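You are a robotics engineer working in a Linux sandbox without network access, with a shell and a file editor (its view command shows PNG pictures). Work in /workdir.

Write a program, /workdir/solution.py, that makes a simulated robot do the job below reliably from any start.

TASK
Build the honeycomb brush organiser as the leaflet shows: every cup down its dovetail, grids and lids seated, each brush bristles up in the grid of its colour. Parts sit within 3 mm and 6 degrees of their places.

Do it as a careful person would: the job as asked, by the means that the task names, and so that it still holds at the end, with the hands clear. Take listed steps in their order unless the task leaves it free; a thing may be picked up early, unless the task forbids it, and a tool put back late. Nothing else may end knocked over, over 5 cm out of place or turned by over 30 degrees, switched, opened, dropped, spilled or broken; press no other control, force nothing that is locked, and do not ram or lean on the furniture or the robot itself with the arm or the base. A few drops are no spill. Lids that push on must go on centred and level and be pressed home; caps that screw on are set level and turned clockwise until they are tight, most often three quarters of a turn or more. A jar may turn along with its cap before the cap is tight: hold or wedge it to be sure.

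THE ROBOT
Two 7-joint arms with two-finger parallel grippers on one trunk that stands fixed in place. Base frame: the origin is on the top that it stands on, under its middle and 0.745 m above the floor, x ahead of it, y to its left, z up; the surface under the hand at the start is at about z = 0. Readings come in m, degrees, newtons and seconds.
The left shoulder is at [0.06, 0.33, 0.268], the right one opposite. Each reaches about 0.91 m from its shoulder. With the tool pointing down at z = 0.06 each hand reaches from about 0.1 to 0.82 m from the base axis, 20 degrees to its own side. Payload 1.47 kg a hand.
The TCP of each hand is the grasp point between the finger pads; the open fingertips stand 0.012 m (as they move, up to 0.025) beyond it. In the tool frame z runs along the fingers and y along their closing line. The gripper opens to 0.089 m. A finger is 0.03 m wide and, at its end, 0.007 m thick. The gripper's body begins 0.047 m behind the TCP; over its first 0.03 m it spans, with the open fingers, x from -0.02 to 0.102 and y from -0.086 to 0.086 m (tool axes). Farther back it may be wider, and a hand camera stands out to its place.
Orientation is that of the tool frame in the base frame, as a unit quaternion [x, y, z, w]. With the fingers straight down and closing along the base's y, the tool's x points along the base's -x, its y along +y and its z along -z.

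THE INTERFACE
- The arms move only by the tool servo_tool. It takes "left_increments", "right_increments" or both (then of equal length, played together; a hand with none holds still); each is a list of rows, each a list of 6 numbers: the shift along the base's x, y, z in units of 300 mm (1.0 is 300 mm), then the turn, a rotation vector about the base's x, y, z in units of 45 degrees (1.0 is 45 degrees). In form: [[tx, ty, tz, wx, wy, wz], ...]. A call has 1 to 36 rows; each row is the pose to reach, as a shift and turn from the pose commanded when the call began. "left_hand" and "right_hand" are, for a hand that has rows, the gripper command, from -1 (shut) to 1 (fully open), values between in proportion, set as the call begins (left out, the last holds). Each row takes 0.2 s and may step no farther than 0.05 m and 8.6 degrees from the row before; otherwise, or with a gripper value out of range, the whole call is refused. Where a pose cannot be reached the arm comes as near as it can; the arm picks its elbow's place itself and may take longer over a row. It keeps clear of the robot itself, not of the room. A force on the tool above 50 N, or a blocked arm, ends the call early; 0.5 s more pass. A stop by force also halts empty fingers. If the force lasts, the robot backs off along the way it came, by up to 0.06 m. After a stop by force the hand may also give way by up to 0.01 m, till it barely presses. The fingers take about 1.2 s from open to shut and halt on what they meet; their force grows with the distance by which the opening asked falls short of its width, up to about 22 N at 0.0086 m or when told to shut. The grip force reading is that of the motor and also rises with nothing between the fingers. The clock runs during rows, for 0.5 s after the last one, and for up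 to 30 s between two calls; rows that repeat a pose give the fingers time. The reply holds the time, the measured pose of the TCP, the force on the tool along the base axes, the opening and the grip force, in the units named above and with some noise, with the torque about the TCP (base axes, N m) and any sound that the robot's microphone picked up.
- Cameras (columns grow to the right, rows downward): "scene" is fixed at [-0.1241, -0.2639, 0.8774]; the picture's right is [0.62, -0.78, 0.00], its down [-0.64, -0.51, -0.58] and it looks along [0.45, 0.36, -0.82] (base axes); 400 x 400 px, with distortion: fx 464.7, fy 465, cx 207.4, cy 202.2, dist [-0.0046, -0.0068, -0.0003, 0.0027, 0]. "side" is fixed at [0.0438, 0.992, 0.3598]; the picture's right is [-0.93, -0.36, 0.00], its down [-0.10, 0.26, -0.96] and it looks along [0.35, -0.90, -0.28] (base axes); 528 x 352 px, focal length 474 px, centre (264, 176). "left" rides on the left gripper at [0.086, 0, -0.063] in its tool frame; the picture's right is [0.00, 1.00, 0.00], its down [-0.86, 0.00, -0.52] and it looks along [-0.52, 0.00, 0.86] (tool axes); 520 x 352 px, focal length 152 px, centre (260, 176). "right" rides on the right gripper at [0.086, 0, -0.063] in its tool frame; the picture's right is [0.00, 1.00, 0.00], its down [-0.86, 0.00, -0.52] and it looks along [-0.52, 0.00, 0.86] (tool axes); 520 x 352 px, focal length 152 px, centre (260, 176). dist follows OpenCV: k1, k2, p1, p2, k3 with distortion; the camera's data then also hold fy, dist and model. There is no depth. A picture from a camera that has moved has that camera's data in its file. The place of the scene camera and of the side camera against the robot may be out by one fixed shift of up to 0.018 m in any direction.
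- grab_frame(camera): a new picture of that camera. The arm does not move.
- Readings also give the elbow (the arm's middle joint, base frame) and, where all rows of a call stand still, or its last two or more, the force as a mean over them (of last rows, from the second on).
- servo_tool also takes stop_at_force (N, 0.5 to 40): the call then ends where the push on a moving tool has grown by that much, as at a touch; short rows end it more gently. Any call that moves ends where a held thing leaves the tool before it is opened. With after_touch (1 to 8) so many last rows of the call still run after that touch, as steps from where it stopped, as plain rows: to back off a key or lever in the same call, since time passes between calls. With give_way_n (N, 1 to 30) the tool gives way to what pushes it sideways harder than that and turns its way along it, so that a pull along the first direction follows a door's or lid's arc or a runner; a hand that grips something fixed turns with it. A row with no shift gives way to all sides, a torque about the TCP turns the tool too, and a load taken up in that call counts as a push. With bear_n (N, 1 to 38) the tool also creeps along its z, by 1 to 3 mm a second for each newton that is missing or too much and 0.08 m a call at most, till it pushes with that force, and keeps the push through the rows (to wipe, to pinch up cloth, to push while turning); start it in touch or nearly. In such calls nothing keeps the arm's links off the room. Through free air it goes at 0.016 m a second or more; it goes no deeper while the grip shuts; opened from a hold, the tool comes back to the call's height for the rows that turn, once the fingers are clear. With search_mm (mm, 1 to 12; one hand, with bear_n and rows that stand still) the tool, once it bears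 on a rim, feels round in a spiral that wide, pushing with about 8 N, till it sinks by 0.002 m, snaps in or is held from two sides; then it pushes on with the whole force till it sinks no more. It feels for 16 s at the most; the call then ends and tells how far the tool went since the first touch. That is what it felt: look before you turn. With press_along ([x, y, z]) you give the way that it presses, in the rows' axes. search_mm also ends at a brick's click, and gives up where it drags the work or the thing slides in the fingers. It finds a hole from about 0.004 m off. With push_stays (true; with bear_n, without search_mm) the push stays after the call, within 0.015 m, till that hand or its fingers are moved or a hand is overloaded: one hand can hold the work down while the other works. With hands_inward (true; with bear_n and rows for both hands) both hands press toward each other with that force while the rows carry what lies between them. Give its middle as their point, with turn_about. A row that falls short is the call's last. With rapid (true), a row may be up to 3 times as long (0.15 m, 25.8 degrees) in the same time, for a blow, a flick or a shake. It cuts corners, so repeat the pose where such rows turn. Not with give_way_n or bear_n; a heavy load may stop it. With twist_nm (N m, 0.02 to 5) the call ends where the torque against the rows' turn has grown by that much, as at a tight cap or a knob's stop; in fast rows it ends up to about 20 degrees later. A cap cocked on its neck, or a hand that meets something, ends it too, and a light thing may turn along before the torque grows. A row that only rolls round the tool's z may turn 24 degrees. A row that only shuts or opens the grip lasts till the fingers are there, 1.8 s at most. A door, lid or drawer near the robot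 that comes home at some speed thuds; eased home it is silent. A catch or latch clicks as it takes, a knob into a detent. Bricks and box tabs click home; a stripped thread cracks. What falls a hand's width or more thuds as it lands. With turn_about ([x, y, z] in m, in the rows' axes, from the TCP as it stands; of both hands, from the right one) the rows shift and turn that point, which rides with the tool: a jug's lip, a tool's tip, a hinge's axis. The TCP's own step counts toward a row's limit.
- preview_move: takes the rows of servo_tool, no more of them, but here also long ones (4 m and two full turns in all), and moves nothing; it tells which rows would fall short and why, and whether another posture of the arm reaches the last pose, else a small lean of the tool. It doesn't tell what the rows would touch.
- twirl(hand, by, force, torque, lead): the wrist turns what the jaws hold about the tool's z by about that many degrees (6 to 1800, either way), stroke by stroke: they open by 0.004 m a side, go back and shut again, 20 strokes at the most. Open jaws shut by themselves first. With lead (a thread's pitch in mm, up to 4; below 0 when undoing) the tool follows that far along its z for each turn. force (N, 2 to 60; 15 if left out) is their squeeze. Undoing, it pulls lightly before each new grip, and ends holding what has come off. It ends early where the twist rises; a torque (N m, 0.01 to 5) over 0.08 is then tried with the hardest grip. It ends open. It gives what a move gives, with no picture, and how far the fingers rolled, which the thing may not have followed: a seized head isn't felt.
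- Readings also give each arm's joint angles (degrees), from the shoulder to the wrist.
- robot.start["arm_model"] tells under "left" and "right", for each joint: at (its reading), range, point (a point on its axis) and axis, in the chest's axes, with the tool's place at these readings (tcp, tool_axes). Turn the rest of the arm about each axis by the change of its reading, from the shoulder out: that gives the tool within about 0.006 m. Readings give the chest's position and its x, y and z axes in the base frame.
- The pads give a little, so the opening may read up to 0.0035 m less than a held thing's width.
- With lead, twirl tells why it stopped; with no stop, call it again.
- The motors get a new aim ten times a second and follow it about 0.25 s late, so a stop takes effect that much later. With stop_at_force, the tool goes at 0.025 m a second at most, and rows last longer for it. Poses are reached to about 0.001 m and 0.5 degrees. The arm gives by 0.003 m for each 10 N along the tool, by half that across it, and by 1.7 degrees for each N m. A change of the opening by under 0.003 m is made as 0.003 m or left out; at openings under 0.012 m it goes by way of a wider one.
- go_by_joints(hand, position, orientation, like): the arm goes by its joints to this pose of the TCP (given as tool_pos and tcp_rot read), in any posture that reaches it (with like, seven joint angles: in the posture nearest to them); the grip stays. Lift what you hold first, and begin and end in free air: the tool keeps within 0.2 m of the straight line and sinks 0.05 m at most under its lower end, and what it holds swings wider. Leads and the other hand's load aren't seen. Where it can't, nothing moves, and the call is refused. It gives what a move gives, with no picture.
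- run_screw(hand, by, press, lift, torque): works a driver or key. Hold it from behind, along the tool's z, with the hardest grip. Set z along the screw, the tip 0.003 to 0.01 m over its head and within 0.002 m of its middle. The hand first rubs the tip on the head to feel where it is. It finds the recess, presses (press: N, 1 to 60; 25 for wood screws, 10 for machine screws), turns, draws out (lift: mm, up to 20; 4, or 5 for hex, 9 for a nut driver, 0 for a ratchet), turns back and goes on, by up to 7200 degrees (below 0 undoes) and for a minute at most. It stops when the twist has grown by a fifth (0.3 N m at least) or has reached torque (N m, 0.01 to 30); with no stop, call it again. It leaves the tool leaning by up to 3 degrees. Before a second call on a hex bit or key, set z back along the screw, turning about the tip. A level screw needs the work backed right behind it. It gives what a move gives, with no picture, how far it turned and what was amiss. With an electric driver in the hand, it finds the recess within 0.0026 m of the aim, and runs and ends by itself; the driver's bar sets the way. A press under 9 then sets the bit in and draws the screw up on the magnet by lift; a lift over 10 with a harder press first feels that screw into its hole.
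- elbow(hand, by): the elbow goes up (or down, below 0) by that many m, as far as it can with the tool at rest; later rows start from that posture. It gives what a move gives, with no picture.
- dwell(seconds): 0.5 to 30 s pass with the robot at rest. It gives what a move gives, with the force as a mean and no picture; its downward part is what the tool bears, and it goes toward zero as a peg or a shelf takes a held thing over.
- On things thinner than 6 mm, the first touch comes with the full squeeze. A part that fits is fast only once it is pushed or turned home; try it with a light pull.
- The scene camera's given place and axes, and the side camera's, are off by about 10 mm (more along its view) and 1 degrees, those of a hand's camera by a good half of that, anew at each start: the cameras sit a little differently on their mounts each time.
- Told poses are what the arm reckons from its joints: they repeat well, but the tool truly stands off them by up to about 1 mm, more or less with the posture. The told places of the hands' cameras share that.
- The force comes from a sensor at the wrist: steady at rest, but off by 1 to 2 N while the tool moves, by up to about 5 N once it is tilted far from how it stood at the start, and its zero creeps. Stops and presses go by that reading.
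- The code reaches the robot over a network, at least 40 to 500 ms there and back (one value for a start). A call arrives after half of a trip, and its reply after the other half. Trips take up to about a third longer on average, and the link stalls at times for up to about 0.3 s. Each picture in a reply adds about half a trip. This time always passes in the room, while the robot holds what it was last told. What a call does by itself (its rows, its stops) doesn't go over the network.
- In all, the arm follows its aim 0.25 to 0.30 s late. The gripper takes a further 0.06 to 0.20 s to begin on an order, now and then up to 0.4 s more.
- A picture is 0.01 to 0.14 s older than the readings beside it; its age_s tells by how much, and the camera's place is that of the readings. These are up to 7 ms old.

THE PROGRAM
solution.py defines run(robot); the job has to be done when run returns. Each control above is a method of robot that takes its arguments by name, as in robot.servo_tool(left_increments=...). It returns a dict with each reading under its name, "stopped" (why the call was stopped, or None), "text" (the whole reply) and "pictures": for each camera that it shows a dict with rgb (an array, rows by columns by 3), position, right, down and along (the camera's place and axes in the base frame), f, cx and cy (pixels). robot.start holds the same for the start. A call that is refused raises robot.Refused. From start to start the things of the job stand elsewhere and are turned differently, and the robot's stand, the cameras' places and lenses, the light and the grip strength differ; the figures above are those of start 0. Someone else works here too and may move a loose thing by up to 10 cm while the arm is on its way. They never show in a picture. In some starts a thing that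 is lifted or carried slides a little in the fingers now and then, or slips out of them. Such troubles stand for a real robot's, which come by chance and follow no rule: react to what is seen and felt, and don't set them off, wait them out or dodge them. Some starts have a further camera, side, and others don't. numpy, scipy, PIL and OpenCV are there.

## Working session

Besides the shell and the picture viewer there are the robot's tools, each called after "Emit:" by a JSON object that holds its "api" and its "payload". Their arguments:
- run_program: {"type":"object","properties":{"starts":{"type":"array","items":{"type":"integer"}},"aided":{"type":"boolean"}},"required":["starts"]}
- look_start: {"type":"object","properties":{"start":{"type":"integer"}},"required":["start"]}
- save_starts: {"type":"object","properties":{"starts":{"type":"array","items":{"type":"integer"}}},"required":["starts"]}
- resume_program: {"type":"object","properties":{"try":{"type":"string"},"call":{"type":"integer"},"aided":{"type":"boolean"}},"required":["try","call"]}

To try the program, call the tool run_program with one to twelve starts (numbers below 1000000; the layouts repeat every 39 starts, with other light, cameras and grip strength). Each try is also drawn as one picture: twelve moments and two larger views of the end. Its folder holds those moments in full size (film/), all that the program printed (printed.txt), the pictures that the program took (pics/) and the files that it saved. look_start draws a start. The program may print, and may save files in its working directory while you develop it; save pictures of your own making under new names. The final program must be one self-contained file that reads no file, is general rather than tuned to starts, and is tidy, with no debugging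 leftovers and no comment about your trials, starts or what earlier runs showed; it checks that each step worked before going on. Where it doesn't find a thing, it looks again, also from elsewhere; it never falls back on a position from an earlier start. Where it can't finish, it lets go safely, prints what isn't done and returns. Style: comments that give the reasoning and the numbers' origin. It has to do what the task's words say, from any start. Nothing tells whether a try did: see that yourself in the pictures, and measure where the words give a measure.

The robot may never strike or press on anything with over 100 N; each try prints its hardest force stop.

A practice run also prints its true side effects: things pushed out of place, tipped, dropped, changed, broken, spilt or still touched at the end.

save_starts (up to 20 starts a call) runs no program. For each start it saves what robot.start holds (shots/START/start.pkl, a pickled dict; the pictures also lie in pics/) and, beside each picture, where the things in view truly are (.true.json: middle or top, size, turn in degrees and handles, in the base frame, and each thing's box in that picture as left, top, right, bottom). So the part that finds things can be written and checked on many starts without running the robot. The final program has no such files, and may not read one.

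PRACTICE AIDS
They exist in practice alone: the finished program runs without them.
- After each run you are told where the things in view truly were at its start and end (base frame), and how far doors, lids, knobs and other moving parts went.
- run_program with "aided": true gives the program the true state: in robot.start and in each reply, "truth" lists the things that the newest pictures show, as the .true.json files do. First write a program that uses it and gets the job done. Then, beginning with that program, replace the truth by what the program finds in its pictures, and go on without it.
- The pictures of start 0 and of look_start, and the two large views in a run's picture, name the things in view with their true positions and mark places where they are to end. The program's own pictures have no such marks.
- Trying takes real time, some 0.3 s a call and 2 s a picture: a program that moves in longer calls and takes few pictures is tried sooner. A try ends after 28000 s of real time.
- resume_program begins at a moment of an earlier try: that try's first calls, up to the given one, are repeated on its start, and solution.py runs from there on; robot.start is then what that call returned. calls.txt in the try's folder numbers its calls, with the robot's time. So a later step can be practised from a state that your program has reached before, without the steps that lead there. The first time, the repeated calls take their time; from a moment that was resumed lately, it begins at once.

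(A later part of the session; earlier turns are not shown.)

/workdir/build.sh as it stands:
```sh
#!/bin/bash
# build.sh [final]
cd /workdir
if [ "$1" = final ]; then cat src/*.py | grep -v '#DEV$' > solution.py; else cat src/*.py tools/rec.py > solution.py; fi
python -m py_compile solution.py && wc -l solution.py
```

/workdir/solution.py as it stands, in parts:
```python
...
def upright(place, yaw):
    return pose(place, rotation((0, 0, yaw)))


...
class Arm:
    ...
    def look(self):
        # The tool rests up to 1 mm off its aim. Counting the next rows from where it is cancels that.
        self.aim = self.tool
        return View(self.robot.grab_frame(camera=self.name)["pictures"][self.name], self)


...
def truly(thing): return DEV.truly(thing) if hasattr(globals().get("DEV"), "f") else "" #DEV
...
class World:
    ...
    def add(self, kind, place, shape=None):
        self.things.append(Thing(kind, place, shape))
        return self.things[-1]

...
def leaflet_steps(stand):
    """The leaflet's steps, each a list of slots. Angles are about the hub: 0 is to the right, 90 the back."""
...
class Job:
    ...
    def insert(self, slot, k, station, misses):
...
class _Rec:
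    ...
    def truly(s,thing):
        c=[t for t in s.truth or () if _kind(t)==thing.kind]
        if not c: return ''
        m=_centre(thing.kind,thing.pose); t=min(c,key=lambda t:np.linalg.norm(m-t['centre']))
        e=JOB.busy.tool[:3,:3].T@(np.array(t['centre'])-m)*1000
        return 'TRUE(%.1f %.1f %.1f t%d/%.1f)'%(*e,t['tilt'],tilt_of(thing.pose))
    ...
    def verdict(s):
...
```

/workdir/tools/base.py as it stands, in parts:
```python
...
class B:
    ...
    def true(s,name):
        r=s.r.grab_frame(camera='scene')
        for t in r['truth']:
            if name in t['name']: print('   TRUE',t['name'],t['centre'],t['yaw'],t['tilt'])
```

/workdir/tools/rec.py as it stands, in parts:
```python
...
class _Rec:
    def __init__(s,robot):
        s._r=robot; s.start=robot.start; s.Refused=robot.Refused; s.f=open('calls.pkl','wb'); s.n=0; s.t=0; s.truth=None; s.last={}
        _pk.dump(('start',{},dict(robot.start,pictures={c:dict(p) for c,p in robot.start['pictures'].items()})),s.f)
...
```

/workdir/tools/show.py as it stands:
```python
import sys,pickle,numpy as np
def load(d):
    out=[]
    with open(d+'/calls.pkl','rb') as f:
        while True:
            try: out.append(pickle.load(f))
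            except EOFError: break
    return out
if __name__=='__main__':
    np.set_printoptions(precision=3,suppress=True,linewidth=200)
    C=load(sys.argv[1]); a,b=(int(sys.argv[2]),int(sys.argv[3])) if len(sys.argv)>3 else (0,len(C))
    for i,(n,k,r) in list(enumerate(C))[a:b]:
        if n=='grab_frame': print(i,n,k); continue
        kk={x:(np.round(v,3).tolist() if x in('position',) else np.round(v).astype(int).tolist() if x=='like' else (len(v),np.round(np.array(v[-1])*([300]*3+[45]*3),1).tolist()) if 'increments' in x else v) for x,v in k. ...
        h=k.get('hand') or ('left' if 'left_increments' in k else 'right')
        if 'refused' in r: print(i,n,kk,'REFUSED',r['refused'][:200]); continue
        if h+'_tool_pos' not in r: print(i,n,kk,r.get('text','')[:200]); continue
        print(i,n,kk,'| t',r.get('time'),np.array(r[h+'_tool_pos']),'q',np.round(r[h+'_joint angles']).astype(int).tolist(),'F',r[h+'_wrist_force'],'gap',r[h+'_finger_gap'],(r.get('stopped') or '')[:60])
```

Emit:
{"api": "run_program", "payload": {"starts": [0,2,4,5,7,9,11,12], "aided": true}}

```text
start 0: the program ran to its end; ended at 10 s after 5 calls; force stops 0; side effects: none; picture: runs/019_start0/film.png
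truly, at the start (base frame, m): honeycomb stand middle [0.273, 0.141, 0.036], turned -90.0 degrees; tall hexagon cup middle [0.22, 0.326, 0.051], turned -122.0 degrees; black brush grid middle [0.395, -0.012, 0.022], turned -156.0 degrees; black eye brush middle [0.365, -0.116, 0.088], turned -90.0 degrees; black eye brush middle [0.408, -0.161, 0.088], turned -90.0 degrees; black eye brush middle [0.365, -0.206, 0.088], turned -90.0 degrees; tall hexagon cup middle [0.359, 0.294, 0.05], turned -36.0 degrees; purple brush grid middle [0.317, -0.075, 0.022], turned -90.0 degrees; purple cheek brush middle [0.408, -0.116, 0.088], turned -90.0 degrees; purple cheek brush middle [0.365, -0.161, 0.088], turned -90.0 degrees; purple cheek brush middle [0.408, -0.206, 0.088], turned -90.0 degrees; medium hexagon cup middle [0.282, 0.434, 0.043], turned 4.0 degrees; hexagon lid middle [0.213, -0.001, 0.02], turned 67.0 degrees; medium hexagon cup middle [0.362, 0.446, 0.043], turned -88.0 degrees; hexagon lid middle [0.226, -0.13, 0.022], turned 59.0 degrees; low hexagon cup middle [0.239, 0.515, 0.032], turned 121.0 degrees
truly, at the end (base frame, m): honeycomb stand middle [0.273, 0.141, 0.036], turned -90.0 degrees; tall hexagon cup middle [0.22, 0.326, 0.051], turned -122.0 degrees; black brush grid middle [0.395, -0.012, 0.022], turned -156.0 degrees; black eye brush middle [0.365, -0.116, 0.088], turned -90.0 degrees; black eye brush middle [0.408, -0.161, 0.088], turned -90.0 degrees; black eye brush middle [0.365, -0.206, 0.088], turned -90.0 degrees; tall hexagon cup middle [0.359, 0.294, 0.05], turned -36.0 degrees; purple brush grid middle [0.317, -0.075, 0.022], turned -90.0 degrees; purple cheek brush middle [0.408, -0.116, 0.088], turned -90.0 degrees;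 purple cheek brush middle [0.365, -0.161, 0.088], turned -90.0 degrees; purple cheek brush middle [0.408, -0.206, 0.088], turned -90.0 degrees; medium hexagon cup middle [0.282, 0.434, 0.043], turned 4.0 degrees; hexagon lid middle [0.213, -0.001, 0.02], turned 67.0 degrees; medium hexagon cup middle [0.362, 0.446, 0.043], turned -88.0 degrees; hexagon lid middle [0.226, -0.13, 0.022], turned 59.0 degrees; low hexagon cup middle [0.239, 0.515, 0.032], turned 121.0 degrees
0 travel right (0.205 -0.777 0.300 y-2 t180) [-72, -2, 0, 107, 0, 75, 0] 1
4 travel left (0.456 0.149 0.217 y47 t165) [18, -1, 0, 120, 15, 69, -122] 1
5 travel left (0.205 0.777 0.300 y-146 t180) [-72, -2, 0, 107, 0, 75, 0] 2
Not done: nothing is built, as the stand or the leaflet was not found.
CRASH Traceback (most recent call last):
  File "solution.py", line 2284, in run
    try: _run(rec); rec.verdict()
         ~~~~^^^^^
  File "solution.py", line 2229, in run
    job.work()
    ~~~~~~~~^^
  File "solution.py", line 2202, in work
    if self.attempt(self.survey):
       ~~~~~~~~~~~~^^^^^^^^^^^^^
  File "solution.py", line 2146, in attempt
    step()
    ~~~~^^
  File "solution.py", line 1799, in survey
    views = self.scan(left)
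  File "solution.py", line 1765, in scan
    views += self.peek(arm, point, 0.3, 0, bearing(arm.shoulder - point) + np.array([35, -35, 80, -80]), 15)
             ~~~~~~~~~^^^^^^^^^^^^^^^^^^^^^^^^^^^^^^^^^^^^^^^^^^^^^^^^^^^^^^^^^^^^^^^^^^^^^^^^^^^^^^^^^^^^^^
  File "solution.py", line 1743, in peek
    return [arm.look()]
            ~~~~~~~~^^
  File "solution.py", line 840, in look
    return View(self.robot.grab_frame(camera=self.name)["pictures"][self.name], self)
                ~~~~~~~~~~~~~~~~~~~~~^^^^^^^^^^^^^^^^^^
  File "solution.py", line 2260, in call
    if s.truth: s.views=getattr(s,'views',[])[-3:]+[s.truth]
                        ~~~~~~~~~~~~~~~~~~~~~^^^^^
TypeError: 'function' object is not subscriptable

calls 5 sim 10.4 real 10 cpu 0

start 2: the program ran to its end; ended at 13 s after 6 calls; force stops 0; side effects: none; picture: runs/019_start2/film.png
truly, at the start (base frame, m): honeycomb stand middle [0.28, 0.212, 0.036], turned 173.0 degrees; tall hexagon cup middle [0.294, 0.383, 0.054], turned -64.0 degrees; black brush grid middle [0.4, 0.007, 0.022], turned 156.0 degrees; black eye brush middle [0.365, -0.066, 0.088], turned -90.0 degrees; black eye brush middle [0.408, -0.111, 0.088], turned -90.0 degrees; black eye brush middle [0.365, -0.156, 0.088], turned -90.0 degrees; tall hexagon cup middle [0.398, 0.371, 0.054], turned -147.0 degrees; purple brush grid middle [0.301, -0.006, 0.022], turned 0.0 degrees; purple cheek brush middle [0.408, -0.066, 0.088], turned -90.0 degrees; purple cheek brush middle [0.365, -0.111, 0.088], turned -90.0 degrees; purple cheek brush middle [0.408, -0.156, 0.088], turned -90.0 degrees; medium hexagon cup middle [0.273, 0.464, 0.043], turned 3.0 degrees; hexagon lid middle [0.219, 0.015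, 0.022], turned 4.0 degrees; medium hexagon cup middle [0.409, 0.504, 0.043], turned -36.0 degrees; hexagon lid middle [0.25, -0.075, 0.022], turned -90.0 degrees; low hexagon cup middle [0.282, 0.581, 0.032], turned -81.0 degrees
truly, at the end (base frame, m): honeycomb stand middle [0.28, 0.212, 0.036], turned 173.0 degrees; tall hexagon cup middle [0.294, 0.383, 0.054], turned -64.0 degrees; black brush grid middle [0.4, 0.007, 0.022], turned 156.0 degrees; black eye brush middle [0.365, -0.066, 0.088], turned -90.0 degrees; black eye brush middle [0.408, -0.111, 0.088], turned -90.0 degrees; black eye brush middle [0.365, -0.156, 0.088], turned -90.0 degrees; tall hexagon cup middle [0.398, 0.371, 0.054], turned -147.0 degrees; purple brush grid middle [0.301, -0.006, 0.022], turned 0.0 degrees; purple cheek brush middle [0.408, -0.066, 0.088], turned -90.0 degrees; purple cheek brush middle [0.365, -0.111, 0.088], turned -90.0 degrees; purple cheek brush middle [0.408, -0.156, 0.088], turned -90.0 degrees; medium hexagon cup middle [0.273, 0.464, 0.043], turned 3.0 degrees; hexagon lid middle [0.219, 0.015, 0.022], turned 4.0 degrees; medium hexagon cup middle [0.409, 0.504, 0.043], turned -36.0 degrees; hexagon lid middle [0.25, -0.075, 0.022], turned -90.0 degrees; low hexagon cup middle [0.282, 0.581, 0.032], turned -81.0 degrees
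0 travel right (0.205 -0.777 0.300 y-2 t180) [-72, -2, 0, 107, 0, 75, 0] 2
5 travel left (0.456 0.149 0.217 y47 t165) [18, -1, 0, 120, 15, 69, -122] 1
7 travel left (0.205 0.777 0.300 y-146 t180) [-72, -2, 0, 107, 0, 75, 0] 2
Not done: nothing is built, as the stand or the leaflet was not found.
CRASH Traceback (most recent call last):
  File "solution.py", line 2284, in run
    try: _run(rec); rec.verdict()
         ~~~~^^^^^
  File "solution.py", line 2229, in run
    job.work()
    ~~~~~~~~^^
  File "solution.py", line 2202, in work
    if self.attempt(self.survey):
       ~~~~~~~~~~~~^^^^^^^^^^^^^
  File "solution.py", line 2146, in attempt
    step()
    ~~~~^^
  File "solution.py", line 1799, in survey
    views = self.scan(left)
  File "solution.py", line 1765, in scan
    views += self.peek(arm, point, 0.3, 0, bearing(arm.shoulder - point) + np.array([35, -35, 80, -80]), 15)
             ~~~~~~~~~^^^^^^^^^^^^^^^^^^^^^^^^^^^^^^^^^^^^^^^^^^^^^^^^^^^^^^^^^^^^^^^^^^^^^^^^^^^^^^^^^^^^^^
  File "solution.py", line 1743, in peek
    return [arm.look()]
            ~~~~~~~~^^
  File "solution.py", line 840, in look
    return View(self.robot.grab_frame(camera=self.name)["pictures"][self.name], self)
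                ~~~~~~~~~~~~~~~~~~~~~^^^^^^^^^^^^^^^^^^
  File "solution.py", line 2260, in call
    if s.truth: s.views=getattr(s,'views',[])[-3:]+[s.truth]
                        ~~~~~~~~~~~~~~~~~~~~~^^^^^
TypeError: 'function' object is not subscriptable

calls 6 sim 12.9 real 13 cpu 0

start 4: the program ran to its end; ended at 14 s after 5 calls; force stops 0; side effects: none; picture: runs/019_start4/film.png
truly, at the start (base frame, m): honeycomb stand middle [0.201, 0.187, 0.036], turned 173.0 degrees; tall hexagon cup middle [0.225, 0.357, 0.046], turned -91.0 degrees; black brush grid middle [0.382, 0.156, 0.014], turned 12.0 degrees; black eye brush middle [0.365, -0.066, 0.088], turned -90.0 degrees; black eye brush middle [0.408, -0.111, 0.088], turned -90.0 degrees; black eye brush middle [0.365, -0.156, 0.088], turned -90.0 degrees; tall hexagon cup middle [0.409, 0.308, 0.024], turned -173.0 degrees; purple brush grid middle [0.317, -0.025, 0.022], turned -90.0 degrees; purple cheek brush middle [0.408, -0.066, 0.088], turned -90.0 degrees; purple cheek brush middle [0.365, -0.111, 0.088], turned -90.0 degrees; purple cheek brush middle [0.408, -0.156, 0.088], turned -90.0 degrees; medium hexagon cup middle [0.228, 0.471, 0.04], turned -170.0 degrees; hexagon lid middle [0.157, 0.03, 0.014], turned 31.0 degrees; medium hexagon cup middle [0.409, 0.519, 0.043], turned 130.0 degrees; hexagon lid middle [0.25, -0.075, 0.022], turned -90.0 degrees; low hexagon cup middle [0.309, 0.589, 0.032], turned -29.0 degrees
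truly, at the end (base frame, m): honeycomb stand middle [0.201, 0.187, 0.036], turned 173.0 degrees; tall hexagon cup middle [0.225, 0.357, 0.046], turned -91.0 degrees; black brush grid middle [0.382, 0.156, 0.014], turned 12.0 degrees; black eye brush middle [0.365, -0.066, 0.088], turned -90.0 degrees; black eye brush middle [0.408, -0.111, 0.088], turned -90.0 degrees; black eye brush middle [0.365, -0.156, 0.088], turned -90.0 degrees; tall hexagon cup middle [0.409, 0.308, 0.024], turned -173.0 degrees; purple brush grid middle [0.317, -0.025, 0.022], turned -90.0 degrees; purple cheek brush middle [0.408, -0.066, 0.088], turned -90.0 degrees; purple cheek brush middle [0.365, -0.111, 0.088], turned -90.0 degrees; purple cheek brush middle [0.408, -0.156, 0.088], turned -90.0 degrees; medium hexagon cup middle [0.228, 0.471, 0.04], turned -170.0 degrees; hexagon lid middle [0.157, 0.03, 0.014], turned 31.0 degrees; medium hexagon cup middle [0.409, 0.519, 0.043], turned 130.0 degrees; hexagon lid middle [0.25, -0.075, 0.022], turned -90.0 degrees; low hexagon cup middle [0.309, 0.589, 0.032], turned -29.0 degrees
0 travel right (0.205 -0.777 0.300 y-2 t180) [-72, -2, 0, 107, 0, 75, 0] 1
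4 travel left (0.456 0.149 0.217 y47 t165) [18, -1, 0, 120, 15, 69, -122] 1
6 travel left (0.205 0.777 0.300 y-146 t180) [-72, -2, 0, 107, 0, 75, 0] 2
Not done: nothing is built, as the stand or the leaflet was not found.
CRASH Traceback (most recent call last):
  File "solution.py", line 2284, in run
    try: _run(rec); rec.verdict()
         ~~~~^^^^^
  File "solution.py", line 2229, in run
    job.work()
    ~~~~~~~~^^
  File "solution.py", line 2202, in work
    if self.attempt(self.survey):
       ~~~~~~~~~~~~^^^^^^^^^^^^^
  File "solution.py", line 2146, in attempt
    step()
    ~~~~^^
  File "solution.py", line 1799, in survey
    views = self.scan(left)
  File "solution.py", line 1765, in scan
    views += self.peek(arm, point, 0.3, 0, bearing(arm.shoulder - point) + np.array([35, -35, 80, -80]), 15)
             ~~~~~~~~~^^^^^^^^^^^^^^^^^^^^^^^^^^^^^^^^^^^^^^^^^^^^^^^^^^^^^^^^^^^^^^^^^^^^^^^^^^^^^^^^^^^^^^
  File "solution.py", line 1743, in peek
    return [arm.look()]
            ~~~~~~~~^^
  File "solution.py", line 840, in look
    return View(self.robot.grab_frame(camera=self.name)["pictures"][self.name], self)
                ~~~~~~~~~~~~~~~~~~~~~^^^^^^^^^^^^^^^^^^
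  File "solution.py", line 2260, in call
    if s.truth: s.views=getattr(s,'views',[])[-3:]+[s.truth]
                        ~~~~~~~~~~~~~~~~~~~~~^^^^^
TypeError: 'function' object is not subscriptable

calls 5 sim 13.2 real 12 cpu 0

start 5: the program ran to its end; ended at 12 s after 6 calls; force stops 0; side effects: none; picture: runs/019_start5/film.png
truly, at the start (base frame, m): honeycomb stand middle [0.346, 0.193, 0.036], turned 57.0 degrees; tall hexagon cup middle [0.345, 0.377, 0.054], turned 114.0 degrees; black brush grid middle [0.385, 0.0, 0.022], turned -90.0 degrees; black eye brush middle [0.365, -0.066, 0.088], turned -90.0 degrees; black eye brush middle [0.408, -0.111, 0.088], turned -90.0 degrees; black eye brush middle [0.365, -0.156, 0.088], turned -90.0 degrees; tall hexagon cup middle [0.455, 0.39, 0.05], turned 121.0 degrees; purple brush grid middle [0.317, -0.025, 0.022], turned -90.0 degrees; purple cheek brush middle [0.408, -0.066, 0.088], turned -90.0 degrees; purple cheek brush middle [0.365, -0.111, 0.088], turned -90.0 degrees; purple cheek brush middle [0.408, -0.156, 0.088], turned -90.0 degrees; medium hexagon cup middle [0.236, 0.476, 0.043], turned -90.0 degrees; hexagon lid middle [0.235, 0.014, 0.022], turned 101.0 degrees; medium hexagon cup middle [0.449, 0.504, 0.039], turned 116.0 degrees; hexagon lid middle [0.25, -0.075, 0.022], turned -90.0 degrees; low hexagon cup middle [0.211, 0.59, 0.03], turned -104.0 degrees
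truly, at the end (base frame, m): honeycomb stand middle [0.346, 0.193, 0.036], turned 57.0 degrees; tall hexagon cup middle [0.345, 0.377, 0.054], turned 114.0 degrees; black brush grid middle [0.385, 0.0, 0.022], turned -90.0 degrees; black eye brush middle [0.365, -0.066, 0.088], turned -90.0 degrees; black eye brush middle [0.408, -0.111, 0.088], turned -90.0 degrees; black eye brush middle [0.365, -0.156, 0.088], turned -90.0 degrees; tall hexagon cup middle [0.455, 0.39, 0.05], turned 121.0 degrees; purple brush grid middle [0.317, -0.025, 0.022], turned -90.0 degrees; purple cheek brush middle [0.408, -0.066, 0.088], turned -90.0 degrees; purple cheek brush middle [0.365, -0.111, 0.088], turned -90.0 degrees; purple cheek brush middle [0.408, -0.156, 0.088], turned -90.0 degrees; medium hexagon cup middle [0.236, 0.476, 0.043], turned -90.0 degrees; hexagon lid middle [0.235, 0.014, 0.022], turned 101.0 degrees; medium hexagon cup middle [0.449, 0.504, 0.039], turned 116.0 degrees; hexagon lid middle [0.25, -0.075, 0.022], turned -90.0 degrees; low hexagon cup middle [0.211, 0.59, 0.03], turned -104.0 degrees
0 travel right (0.205 -0.777 0.300 y-2 t180) [-72, -2, 0, 107, 0, 75, 0] 2
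5 travel left (0.456 0.149 0.217 y47 t165) [18, -1, 0, 120, 15, 69, -122] 1
7 travel left (0.205 0.777 0.300 y-146 t180) [-72, -2, 0, 107, 0, 75, 0] 2
Not done: nothing is built, as the stand or the leaflet was not found.
CRASH Traceback (most recent call last):
  File "solution.py", line 2284, in run
    try: _run(rec); rec.verdict()
         ~~~~^^^^^
  File "solution.py", line 2229, in run
    job.work()
    ~~~~~~~~^^
  File "solution.py", line 2202, in work
    if self.attempt(self.survey):
       ~~~~~~~~~~~~^^^^^^^^^^^^^
  File "solution.py", line 2146, in attempt
    step()
    ~~~~^^
  File "solution.py", line 1799, in survey
    views = self.scan(left)
  File "solution.py", line 1765, in scan
    views += self.peek(arm, point, 0.3, 0, bearing(arm.shoulder - point) + np.array([35, -35, 80, -80]), 15)
             ~~~~~~~~~^^^^^^^^^^^^^^^^^^^^^^^^^^^^^^^^^^^^^^^^^^^^^^^^^^^^^^^^^^^^^^^^^^^^^^^^^^^^^^^^^^^^^^
  File "solution.py", line 1743, in peek
    return [arm.look()]
            ~~~~~~~~^^
  File "solution.py", line 840, in look
    return View(self.robot.grab_frame(camera=self.name)["pictures"][self.name], self)
                ~~~~~~~~~~~~~~~~~~~~~^^^^^^^^^^^^^^^^^^
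  File "solution.py", line 2260, in call
    if s.truth: s.views=getattr(s,'views',[])[-3:]+[s.truth]
                        ~~~~~~~~~~~~~~~~~~~~~^^^^^
TypeError: 'function' object is not subscriptable

calls 6 sim 11.6 real 11 cpu 0

start 7: the program ran to its end; ended at 13 s after 6 calls; force stops 0; side effects: none; picture: runs/019_start7/film.png
truly, at the start (base frame, m): honeycomb stand middle [0.285, 0.237, 0.036], turned 7.0 degrees; tall hexagon cup middle [0.272, 0.397, 0.054], turned 0.0 degrees; black brush grid middle [0.346, 0.08, 0.014], turned 32.0 degrees; black eye brush middle [0.365, -0.066, 0.088], turned -90.0 degrees; black eye brush middle [0.408, -0.111, 0.088], turned -90.0 degrees; black eye brush middle [0.365, -0.156, 0.088], turned -90.0 degrees; tall hexagon cup middle [0.378, 0.397, 0.054], turned -180.0 degrees; purple brush grid middle [0.317, -0.025, 0.022], turned -90.0 degrees; purple cheek brush middle [0.408, -0.066, 0.088], turned -90.0 degrees; purple cheek brush middle [0.365, -0.111, 0.088], turned -90.0 degrees; purple cheek brush middle [0.408, -0.156, 0.088], turned -90.0 degrees; medium hexagon cup middle [0.223, 0.476, 0.043], turned 73.0 degrees; hexagon lid middle [0.207, 0.05, 0.019], turned -107.0 degrees; medium hexagon cup middle [0.396, 0.476, 0.043], turned -90.0 degrees; hexagon lid middle [0.227, -0.086, 0.022], turned -65.0 degrees; low hexagon cup middle [0.251, 0.601, 0.031], turned 46.0 degrees
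truly, at the end (base frame, m): honeycomb stand middle [0.285, 0.237, 0.036], turned 7.0 degrees; tall hexagon cup middle [0.272, 0.397, 0.054], turned 0.0 degrees; black brush grid middle [0.346, 0.08, 0.014], turned 32.0 degrees; black eye brush middle [0.365, -0.066, 0.088], turned -90.0 degrees; black eye brush middle [0.408, -0.111, 0.088], turned -90.0 degrees; black eye brush middle [0.365, -0.156, 0.088], turned -90.0 degrees; tall hexagon cup middle [0.378, 0.397, 0.054], turned -180.0 degrees; purple brush grid middle [0.317, -0.025, 0.022], turned -90.0 degrees; purple cheek brush middle [0.408, -0.066, 0.088], turned -90.0 degrees; purple cheek brush middle [0.365, -0.111, 0.088], turned -90.0 degrees; purple cheek brush middle [0.408, -0.156, 0.088], turned -90.0 degrees; medium hexagon cup middle [0.223, 0.476, 0.043], turned 73.0 degrees; hexagon lid middle [0.207, 0.05, 0.019], turned -107.0 degrees; medium hexagon cup middle [0.396, 0.476, 0.043], turned -90.0 degrees; hexagon lid middle [0.227, -0.086, 0.022], turned -65.0 degrees; low hexagon cup middle [0.251, 0.601, 0.031], turned 46.0 degrees
0 travel right (0.205 -0.777 0.300 y-2 t180) [-72, -2, 0, 107, 0, 75, 0] 2
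6 travel left (0.456 0.149 0.217 y47 t165) [18, -1, 0, 120, 15, 69, -122] 1
7 travel left (0.205 0.777 0.300 y-146 t180) [-72, -2, 0, 107, 0, 75, 0] 2
Not done: nothing is built, as the stand or the leaflet was not found.
CRASH Traceback (most recent call last):
  File "solution.py", line 2284, in run
    try: _run(rec); rec.verdict()
         ~~~~^^^^^
  File "solution.py", line 2229, in run
    job.work()
    ~~~~~~~~^^
  File "solution.py", line 2202, in work
    if self.attempt(self.survey):
       ~~~~~~~~~~~~^^^^^^^^^^^^^
  File "solution.py", line 2146, in attempt
    step()
    ~~~~^^
  File "solution.py", line 1799, in survey
    views = self.scan(left)
  File "solution.py", line 1765, in scan
    views += self.peek(arm, point, 0.3, 0, bearing(arm.shoulder - point) + np.array([35, -35, 80, -80]), 15)
             ~~~~~~~~~^^^^^^^^^^^^^^^^^^^^^^^^^^^^^^^^^^^^^^^^^^^^^^^^^^^^^^^^^^^^^^^^^^^^^^^^^^^^^^^^^^^^^^
  File "solution.py", line 1743, in peek
    return [arm.look()]
            ~~~~~~~~^^
  File "solution.py", line 840, in look
    return View(self.robot.grab_frame(camera=self.name)["pictures"][self.name], self)
                ~~~~~~~~~~~~~~~~~~~~~^^^^^^^^^^^^^^^^^^
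  File "solution.py", line 2260, in call
    if s.truth: s.views=getattr(s,'views',[])[-3:]+[s.truth]
                        ~~~~~~~~~~~~~~~~~~~~~^^^^^
TypeError: 'function' object is not subscriptable

calls 6 sim 13.1 real 13 cpu 0

start 9: the program ran to its end; ended at 12 s after 6 calls; force stops 0; side effects: none; picture: runs/019_start9/film.png
truly, at the start (base frame, m): honeycomb stand middle [0.211, 0.188, 0.036], turned -170.0 degrees; tall hexagon cup middle [0.223, 0.385, 0.054], turned -79.0 degrees; black brush grid middle [0.37, 0.008, 0.022], turned -27.0 degrees; black eye brush middle [0.365, -0.066, 0.088], turned -90.0 degrees; black eye brush middle [0.408, -0.111, 0.088], turned -90.0 degrees; black eye brush middle [0.365, -0.156, 0.088], turned -90.0 degrees; tall hexagon cup middle [0.476, 0.406, 0.043], turned -101.0 degrees; purple brush grid middle [0.37, 0.158, 0.014], turned 110.0 degrees; purple cheek brush middle [0.408, -0.066, 0.088], turned -90.0 degrees; purple cheek brush middle [0.365, -0.111, 0.088], turned -90.0 degrees; purple cheek brush middle [0.408, -0.156, 0.088], turned -90.0 degrees; medium hexagon cup middle [0.278, 0.475, 0.043], turned -96.0 degrees; hexagon lid middle [0.211, 0.016, 0.02], turned 119.0 degrees; medium hexagon cup middle [0.366, 0.484, 0.043], turned -177.0 degrees; hexagon lid middle [0.25, -0.075, 0.022], turned -90.0 degrees; low hexagon cup middle [0.238, 0.583, 0.032], turned 12.0 degrees
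truly, at the end (base frame, m): honeycomb stand middle [0.211, 0.188, 0.036], turned -170.0 degrees; tall hexagon cup middle [0.223, 0.385, 0.054], turned -79.0 degrees; black brush grid middle [0.37, 0.008, 0.022], turned -27.0 degrees; black eye brush middle [0.365, -0.066, 0.088], turned -90.0 degrees; black eye brush middle [0.408, -0.111, 0.088], turned -90.0 degrees; black eye brush middle [0.365, -0.156, 0.088], turned -90.0 degrees; tall hexagon cup middle [0.476, 0.406, 0.043], turned -101.0 degrees; purple brush grid middle [0.37, 0.158, 0.014], turned 110.0 degrees; purple cheek brush middle [0.408, -0.066, 0.088], turned -90.0 degrees; purple cheek brush middle [0.365, -0.111, 0.088], turned -90.0 degrees; purple cheek brush middle [0.408, -0.156, 0.088], turned -90.0 degrees; medium hexagon cup middle [0.278, 0.475, 0.043], turned -96.0 degrees; hexagon lid middle [0.211, 0.016, 0.02], turned 119.0 degrees; medium hexagon cup middle [0.366, 0.484, 0.043], turned -177.0 degrees; hexagon lid middle [0.25, -0.075, 0.022], turned -90.0 degrees; low hexagon cup middle [0.238, 0.583, 0.032], turned 12.0 degrees
0 travel right (0.205 -0.777 0.300 y-2 t180) [-72, -2, 0, 107, 0, 75, 0] 2
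5 travel left (0.456 0.149 0.217 y47 t165) [18, -1, 0, 120, 15, 69, -122] 1
7 travel left (0.205 0.777 0.300 y-146 t180) [-72, -2, 0, 107, 0, 75, 0] 2
Not done: nothing is built, as the stand or the leaflet was not found.
CRASH Traceback (most recent call last):
  File "solution.py", line 2284, in run
    try: _run(rec); rec.verdict()
         ~~~~^^^^^
  File "solution.py", line 2229, in run
    job.work()
    ~~~~~~~~^^
  File "solution.py", line 2202, in work
    if self.attempt(self.survey):
       ~~~~~~~~~~~~^^^^^^^^^^^^^
  File "solution.py", line 2146, in attempt
    step()
    ~~~~^^
  File "solution.py", line 1799, in survey
    views = self.scan(left)
  File "solution.py", line 1765, in scan
    views += self.peek(arm, point, 0.3, 0, bearing(arm.shoulder - point) + np.array([35, -35, 80, -80]), 15)
             ~~~~~~~~~^^^^^^^^^^^^^^^^^^^^^^^^^^^^^^^^^^^^^^^^^^^^^^^^^^^^^^^^^^^^^^^^^^^^^^^^^^^^^^^^^^^^^^
  File "solution.py", line 1743, in peek
    return [arm.look()]
            ~~~~~~~~^^
  File "solution.py", line 840, in look
    return View(self.robot.grab_frame(camera=self.name)["pictures"][self.name], self)
                ~~~~~~~~~~~~~~~~~~~~~^^^^^^^^^^^^^^^^^^
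  File "solution.py", line 2260, in call
    if s.truth: s.views=getattr(s,'views',[])[-3:]+[s.truth]
                        ~~~~~~~~~~~~~~~~~~~~~^^^^^
TypeError: 'function' object is not subscriptable

calls 6 sim 12.1 real 11 cpu 0

start 11: the program ran to its end; ended at 12 s after 6 calls; force stops 0; side effects: none; picture: runs/019_start11/film.png
truly, at the start (base frame, m): honeycomb stand middle [0.322, 0.224, 0.036], turned -18.0 degrees; tall hexagon cup middle [0.23, 0.359, 0.024], turned -166.0 degrees; black brush grid middle [0.385, 0.05, 0.022], turned -90.0 degrees; black eye brush middle [0.365, -0.016, 0.088], turned -90.0 degrees; black eye brush middle [0.408, -0.061, 0.088], turned -90.0 degrees; black eye brush middle [0.365, -0.106, 0.088], turned -90.0 degrees; tall hexagon cup middle [0.413, 0.447, 0.054], turned -10.0 degrees; purple brush grid middle [0.317, 0.025, 0.022], turned -90.0 degrees; purple cheek brush middle [0.408, -0.016, 0.088], turned -90.0 degrees; purple cheek brush middle [0.365, -0.061, 0.088], turned -90.0 degrees; purple cheek brush middle [0.408, -0.106, 0.088], turned -90.0 degrees; medium hexagon cup middle [0.433, 0.625, 0.041], turned -24.0 degrees; hexagon lid middle [0.25, 0.055, 0.022], turned -90.0 degrees; medium hexagon cup middle [0.373, 0.538, 0.043], turned -175.0 degrees; hexagon lid middle [0.25, -0.025, 0.022], turned -90.0 degrees; low hexagon cup middle [0.216, 0.627, 0.032], turned 82.0 degrees
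truly, at the end (base frame, m): honeycomb stand middle [0.322, 0.224, 0.036], turned -18.0 degrees; tall hexagon cup middle [0.23, 0.359, 0.024], turned -166.0 degrees; black brush grid middle [0.385, 0.05, 0.022], turned -90.0 degrees; black eye brush middle [0.365, -0.016, 0.088], turned -90.0 degrees; black eye brush middle [0.408, -0.061, 0.088], turned -90.0 degrees; black eye brush middle [0.365, -0.106, 0.088], turned -90.0 degrees; tall hexagon cup middle [0.413, 0.447, 0.054], turned -10.0 degrees; purple brush grid middle [0.317, 0.025, 0.022], turned -90.0 degrees; purple cheek brush middle [0.408, -0.016, 0.088], turned -90.0 degrees; purple cheek brush middle [0.365, -0.061, 0.088], turned -90.0 degrees; purple cheek brush middle [0.408, -0.106, 0.088], turned -90.0 degrees; medium hexagon cup middle [0.433, 0.625, 0.041], turned -24.0 degrees; hexagon lid middle [0.25, 0.055, 0.022], turned -90.0 degrees; medium hexagon cup middle [0.373, 0.538, 0.043], turned -175.0 degrees; hexagon lid middle [0.25, -0.025, 0.022], turned -90.0 degrees; low hexagon cup middle [0.216, 0.627, 0.032], turned 82.0 degrees
0 travel right (0.205 -0.777 0.300 y-2 t180) [-72, -2, 0, 107, 0, 75, 0] 2
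6 travel left (0.456 0.149 0.217 y47 t165) [18, -1, 0, 120, 15, 69, -122] 1
7 travel left (0.205 0.777 0.300 y-146 t180) [-72, -2, 0, 107, 0, 75, 0] 2
Not done: nothing is built, as the stand or the leaflet was not found.
CRASH Traceback (most recent call last):
  File "solution.py", line 2284, in run
    try: _run(rec); rec.verdict()
         ~~~~^^^^^
  File "solution.py", line 2229, in run
    job.work()
    ~~~~~~~~^^
  File "solution.py", line 2202, in work
    if self.attempt(self.survey):
       ~~~~~~~~~~~~^^^^^^^^^^^^^
  File "solution.py", line 2146, in attempt
    step()
    ~~~~^^
  File "solution.py", line 1799, in survey
    views = self.scan(left)
  File "solution.py", line 1765, in scan
    views += self.peek(arm, point, 0.3, 0, bearing(arm.shoulder - point) + np.array([35, -35, 80, -80]), 15)
             ~~~~~~~~~^^^^^^^^^^^^^^^^^^^^^^^^^^^^^^^^^^^^^^^^^^^^^^^^^^^^^^^^^^^^^^^^^^^^^^^^^^^^^^^^^^^^^^
  File "solution.py", line 1743, in peek
    return [arm.look()]
            ~~~~~~~~^^
  File "solution.py", line 840, in look
    return View(self.robot.grab_frame(camera=self.name)["pictures"][self.name], self)
                ~~~~~~~~~~~~~~~~~~~~~^^^^^^^^^^^^^^^^^^
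  File "solution.py", line 2260, in call
    if s.truth: s.views=getattr(s,'views',[])[-3:]+[s.truth]
                        ~~~~~~~~~~~~~~~~~~~~~^^^^^
TypeError: 'function' object is not subscriptable

calls 6 sim 12.4 real 13 cpu 0

start 12: the program ran to its end; ended at 14 s after 6 calls; force stops 0; side effects: none; picture: runs/019_start12/film.png
truly, at the start (base frame, m): honeycomb stand middle [0.3, 0.3, 0.036], turned -90.0 degrees; tall hexagon cup middle [0.223, 0.469, 0.054], turned -159.0 degrees; black brush grid middle [0.401, 0.083, 0.022], turned -157.0 degrees; black eye brush middle [0.361, 0.025, 0.088], turned -91.0 degrees; black eye brush middle [0.403, -0.021, 0.088], turned -91.0 degrees; black eye brush middle [0.359, -0.065, 0.088], turned -91.0 degrees; tall hexagon cup middle [0.42, 0.492, 0.054], turned 75.0 degrees; purple brush grid middle [0.32, 0.163, 0.014], turned 1.0 degrees; purple cheek brush middle [0.404, 0.024, 0.088], turned -91.0 degrees; purple cheek brush middle [0.36, -0.02, 0.088], turned -91.0 degrees; purple cheek brush middle [0.402, -0.066, 0.088], turned -91.0 degrees; medium hexagon cup middle [0.234, 0.549, 0.043], turned -89.0 degrees; hexagon lid middle [0.247, 0.098, 0.022], turned -91.0 degrees; medium hexagon cup middle [0.451, 0.62, 0.04], turned -80.0 degrees; hexagon lid middle [0.246, 0.018, 0.022], turned -91.0 degrees; low hexagon cup middle [0.312, 0.44, 0.029], turned 75.0 degrees
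truly, at the end (base frame, m): honeycomb stand middle [0.3, 0.3, 0.036], turned -90.0 degrees; tall hexagon cup middle [0.223, 0.469, 0.054], turned -159.0 degrees; black brush grid middle [0.401, 0.083, 0.022], turned -157.0 degrees; black eye brush middle [0.361, 0.025, 0.088], turned -91.0 degrees; black eye brush middle [0.403, -0.021, 0.088], turned -91.0 degrees; black eye brush middle [0.359, -0.065, 0.088], turned -91.0 degrees; tall hexagon cup middle [0.42, 0.492, 0.054], turned 75.0 degrees; purple brush grid middle [0.32, 0.163, 0.014], turned 1.0 degrees; purple cheek brush middle [0.404, 0.024, 0.088], turned -91.0 degrees; purple cheek brush middle [0.36, -0.02, 0.088], turned -91.0 degrees; purple cheek brush middle [0.402, -0.066, 0.088], turned -91.0 degrees; medium hexagon cup middle [0.234, 0.549, 0.043], turned -89.0 degrees; hexagon lid middle [0.247, 0.098, 0.022], turned -91.0 degrees; medium hexagon cup middle [0.451, 0.62, 0.04], turned -80.0 degrees; hexagon lid middle [0.246, 0.018, 0.022], turned -91.0 degrees; low hexagon cup middle [0.312, 0.44, 0.029], turned 75.0 degrees
0 travel right (0.205 -0.777 0.300 y-2 t180) [-72, -2, 0, 107, 0, 75, 0] 2
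6 travel left (0.456 0.149 0.217 y47 t165) [18, -1, 0, 120, 15, 69, -122] 1
8 travel left (0.205 0.777 0.300 y-146 t180) [-72, -2, 0, 107, 0, 75, 0] 2
Not done: nothing is built, as the stand or the leaflet was not found.
CRASH Traceback (most recent call last):
  File "solution.py", line 2284, in run
    try: _run(rec); rec.verdict()
         ~~~~^^^^^
  File "solution.py", line 2229, in run
    job.work()
    ~~~~~~~~^^
  File "solution.py", line 2202, in work
    if self.attempt(self.survey):
       ~~~~~~~~~~~~^^^^^^^^^^^^^
  File "solution.py", line 2146, in attempt
    step()
    ~~~~^^
  File "solution.py", line 1799, in survey
    views = self.scan(left)
  File "solution.py", line 1765, in scan
    views += self.peek(arm, point, 0.3, 0, bearing(arm.shoulder - point) + np.array([35, -35, 80, -80]), 15)
             ~~~~~~~~~^^^^^^^^^^^^^^^^^^^^^^^^^^^^^^^^^^^^^^^^^^^^^^^^^^^^^^^^^^^^^^^^^^^^^^^^^^^^^^^^^^^^^^
  File "solution.py", line 1743, in peek
    return [arm.look()]
            ~~~~~~~~^^
  File "solution.py", line 840, in look
    return View(self.robot.grab_frame(camera=self.name)["pictures"][self.name], self)
                ~~~~~~~~~~~~~~~~~~~~~^^^^^^^^^^^^^^^^^^
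  File "solution.py", line 2260, in call
    if s.truth: s.views=getattr(s,'views',[])[-3:]+[s.truth]
                        ~~~~~~~~~~~~~~~~~~~~~^^^^^
TypeError: 'function' object is not subscriptable

calls 6 sim 14.1 real 12 cpu 0
```

```bash
cd /workdir && sed -i "s/s.truth=None; s.last={}/s.truth=None; s.last={}; s.views=[]/; s/getattr(s,'views',\[\])/s.views/g" tools/rec.py && ./build.sh && python -m pyflakes solution.py 2>&1 | head; cat > /tmp/t.py <<'EOF'
import pickle,sys
sys.path.insert(0,'/workdir')
from show import load
c=load('runs/019_start0')
print([x[0] for x in c])
EOF
./py /tmp/t.py; ls shots/0/pics | head -20; head -c 900 shots/0/pics/000_left.true.json
```

```text
2287 solution.py
python3.13: No module named pyflakes
['start', 'go_by_joints', 'go_by_joints', 'go_by_joints', 'go_by_joints']
000_left.json
000_left.png
000_left.true.json
000_right.json
000_right.png
000_right.true.json
000_scene.json
000_scene.png
000_scene.true.json
000_side.json
000_side.png
000_side.true.json
{"time_s": 0.0, "things": [{"name": "honeycomb stand", "centre": [0.273, 0.141, 0.036], "size": [0.18, 0.18, 0.072], "yaw": -90.0, "tilt": 0, "foot_top_z": [0.0, 0.072], "box": [210, 0, 320, 89]}, {"name": "tall hexagon cup", "centre": [0.22, 0.326, 0.051], "size": [0.057, 0.059, 0.092], "yaw": -122.0, "tilt": 14, "foot_top_z": [-0.003, 0.106], "box": [368, 0, 403, 10]}, {"name": "black brush grid", "centre": [0.395, -0.012, 0.022], "size": [0.051, 0.058, 0.027], "yaw": -156.0, "tilt": 0, "foot_top_z": [0.008, 0.035], "box": [175, 91, 202, 122]}, {"name": "black eye brush", "centre": [0.365, -0.116, 0.088], "size": [0.011, 0.011, 0.16], "yaw": -90.0, "tilt": 0, "foot_top_z": [0.008, 0.168], "box": [31, 88, 124, 100]}, {"name": "black eye brush", "centre": [0.408, -0.161, 0.088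], "size": [0.011, 0.011, 0.16], "yaw": -90.0, "tilt": 0, "foot_top_z": [0.008, 0.168], "box": [21, 114, 110, 137
```

```bash
cd /workdir && cat > /tmp/t.py <<'EOF'
import pickle,sys,os,json
sys.path.insert(0,'/workdir')
import numpy as np
import solution as S
from show import load
c=load('runs/019_start0')
os.chdir('/tmp')
truth=json.load(open('/workdir/shots/0/pics/000_left.true.json'))['things']
class R:
    start=c[0][2]; Refused=Exception
    def grab_frame(s,camera): return dict(s.start,truth=truth)
rec=S._Rec(R()); S.DEV=rec
job=S.Job(rec); S.JOB=job
v=job.arms[0].look()
job.world.stand=job.world.add("stand",S.upright(np.array([.273,.141,0]),-90)); job.steps=S.leaflet_steps(job.world.stand)
t=job.world.add("tall",S.upright(np.array([.22,.326,0]),-90))
print(S.truly(t)); rec.verdict()
EOF
./py /tmp/t.py
```

```text
TRUE(0.0 3.1 -5.0 t14/0.0)
VERDICT ta 183.0,-8 t11 y-6 | ta 135.1,-8 t11 y-66 | me 342.9,-4 t0 y94 | me 243.4,-4 t0 y-86 | lo 349.2,-4 t0 y-29 | lo 399.0,-4 t0 y-89 | li 169.0,-44 t19 y-23 | li 116.4,-44 t19 y-23 | li 107.4,-66 t19 y-23 | li 203.9,-66 t19 y-23 | bg 195.0,-86 t0 y54 | pg 189.6,-86 t0 y0 | bb 275.0,-8 t0 y0 | bb 297.4,-8 t0 y0 | bb 289.6,-8 t0 y0 | pb 234.3,-8 t0 y0 | pb 255.6,-8 t0 y0 | pb 252.2,-8 t0 y0
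```

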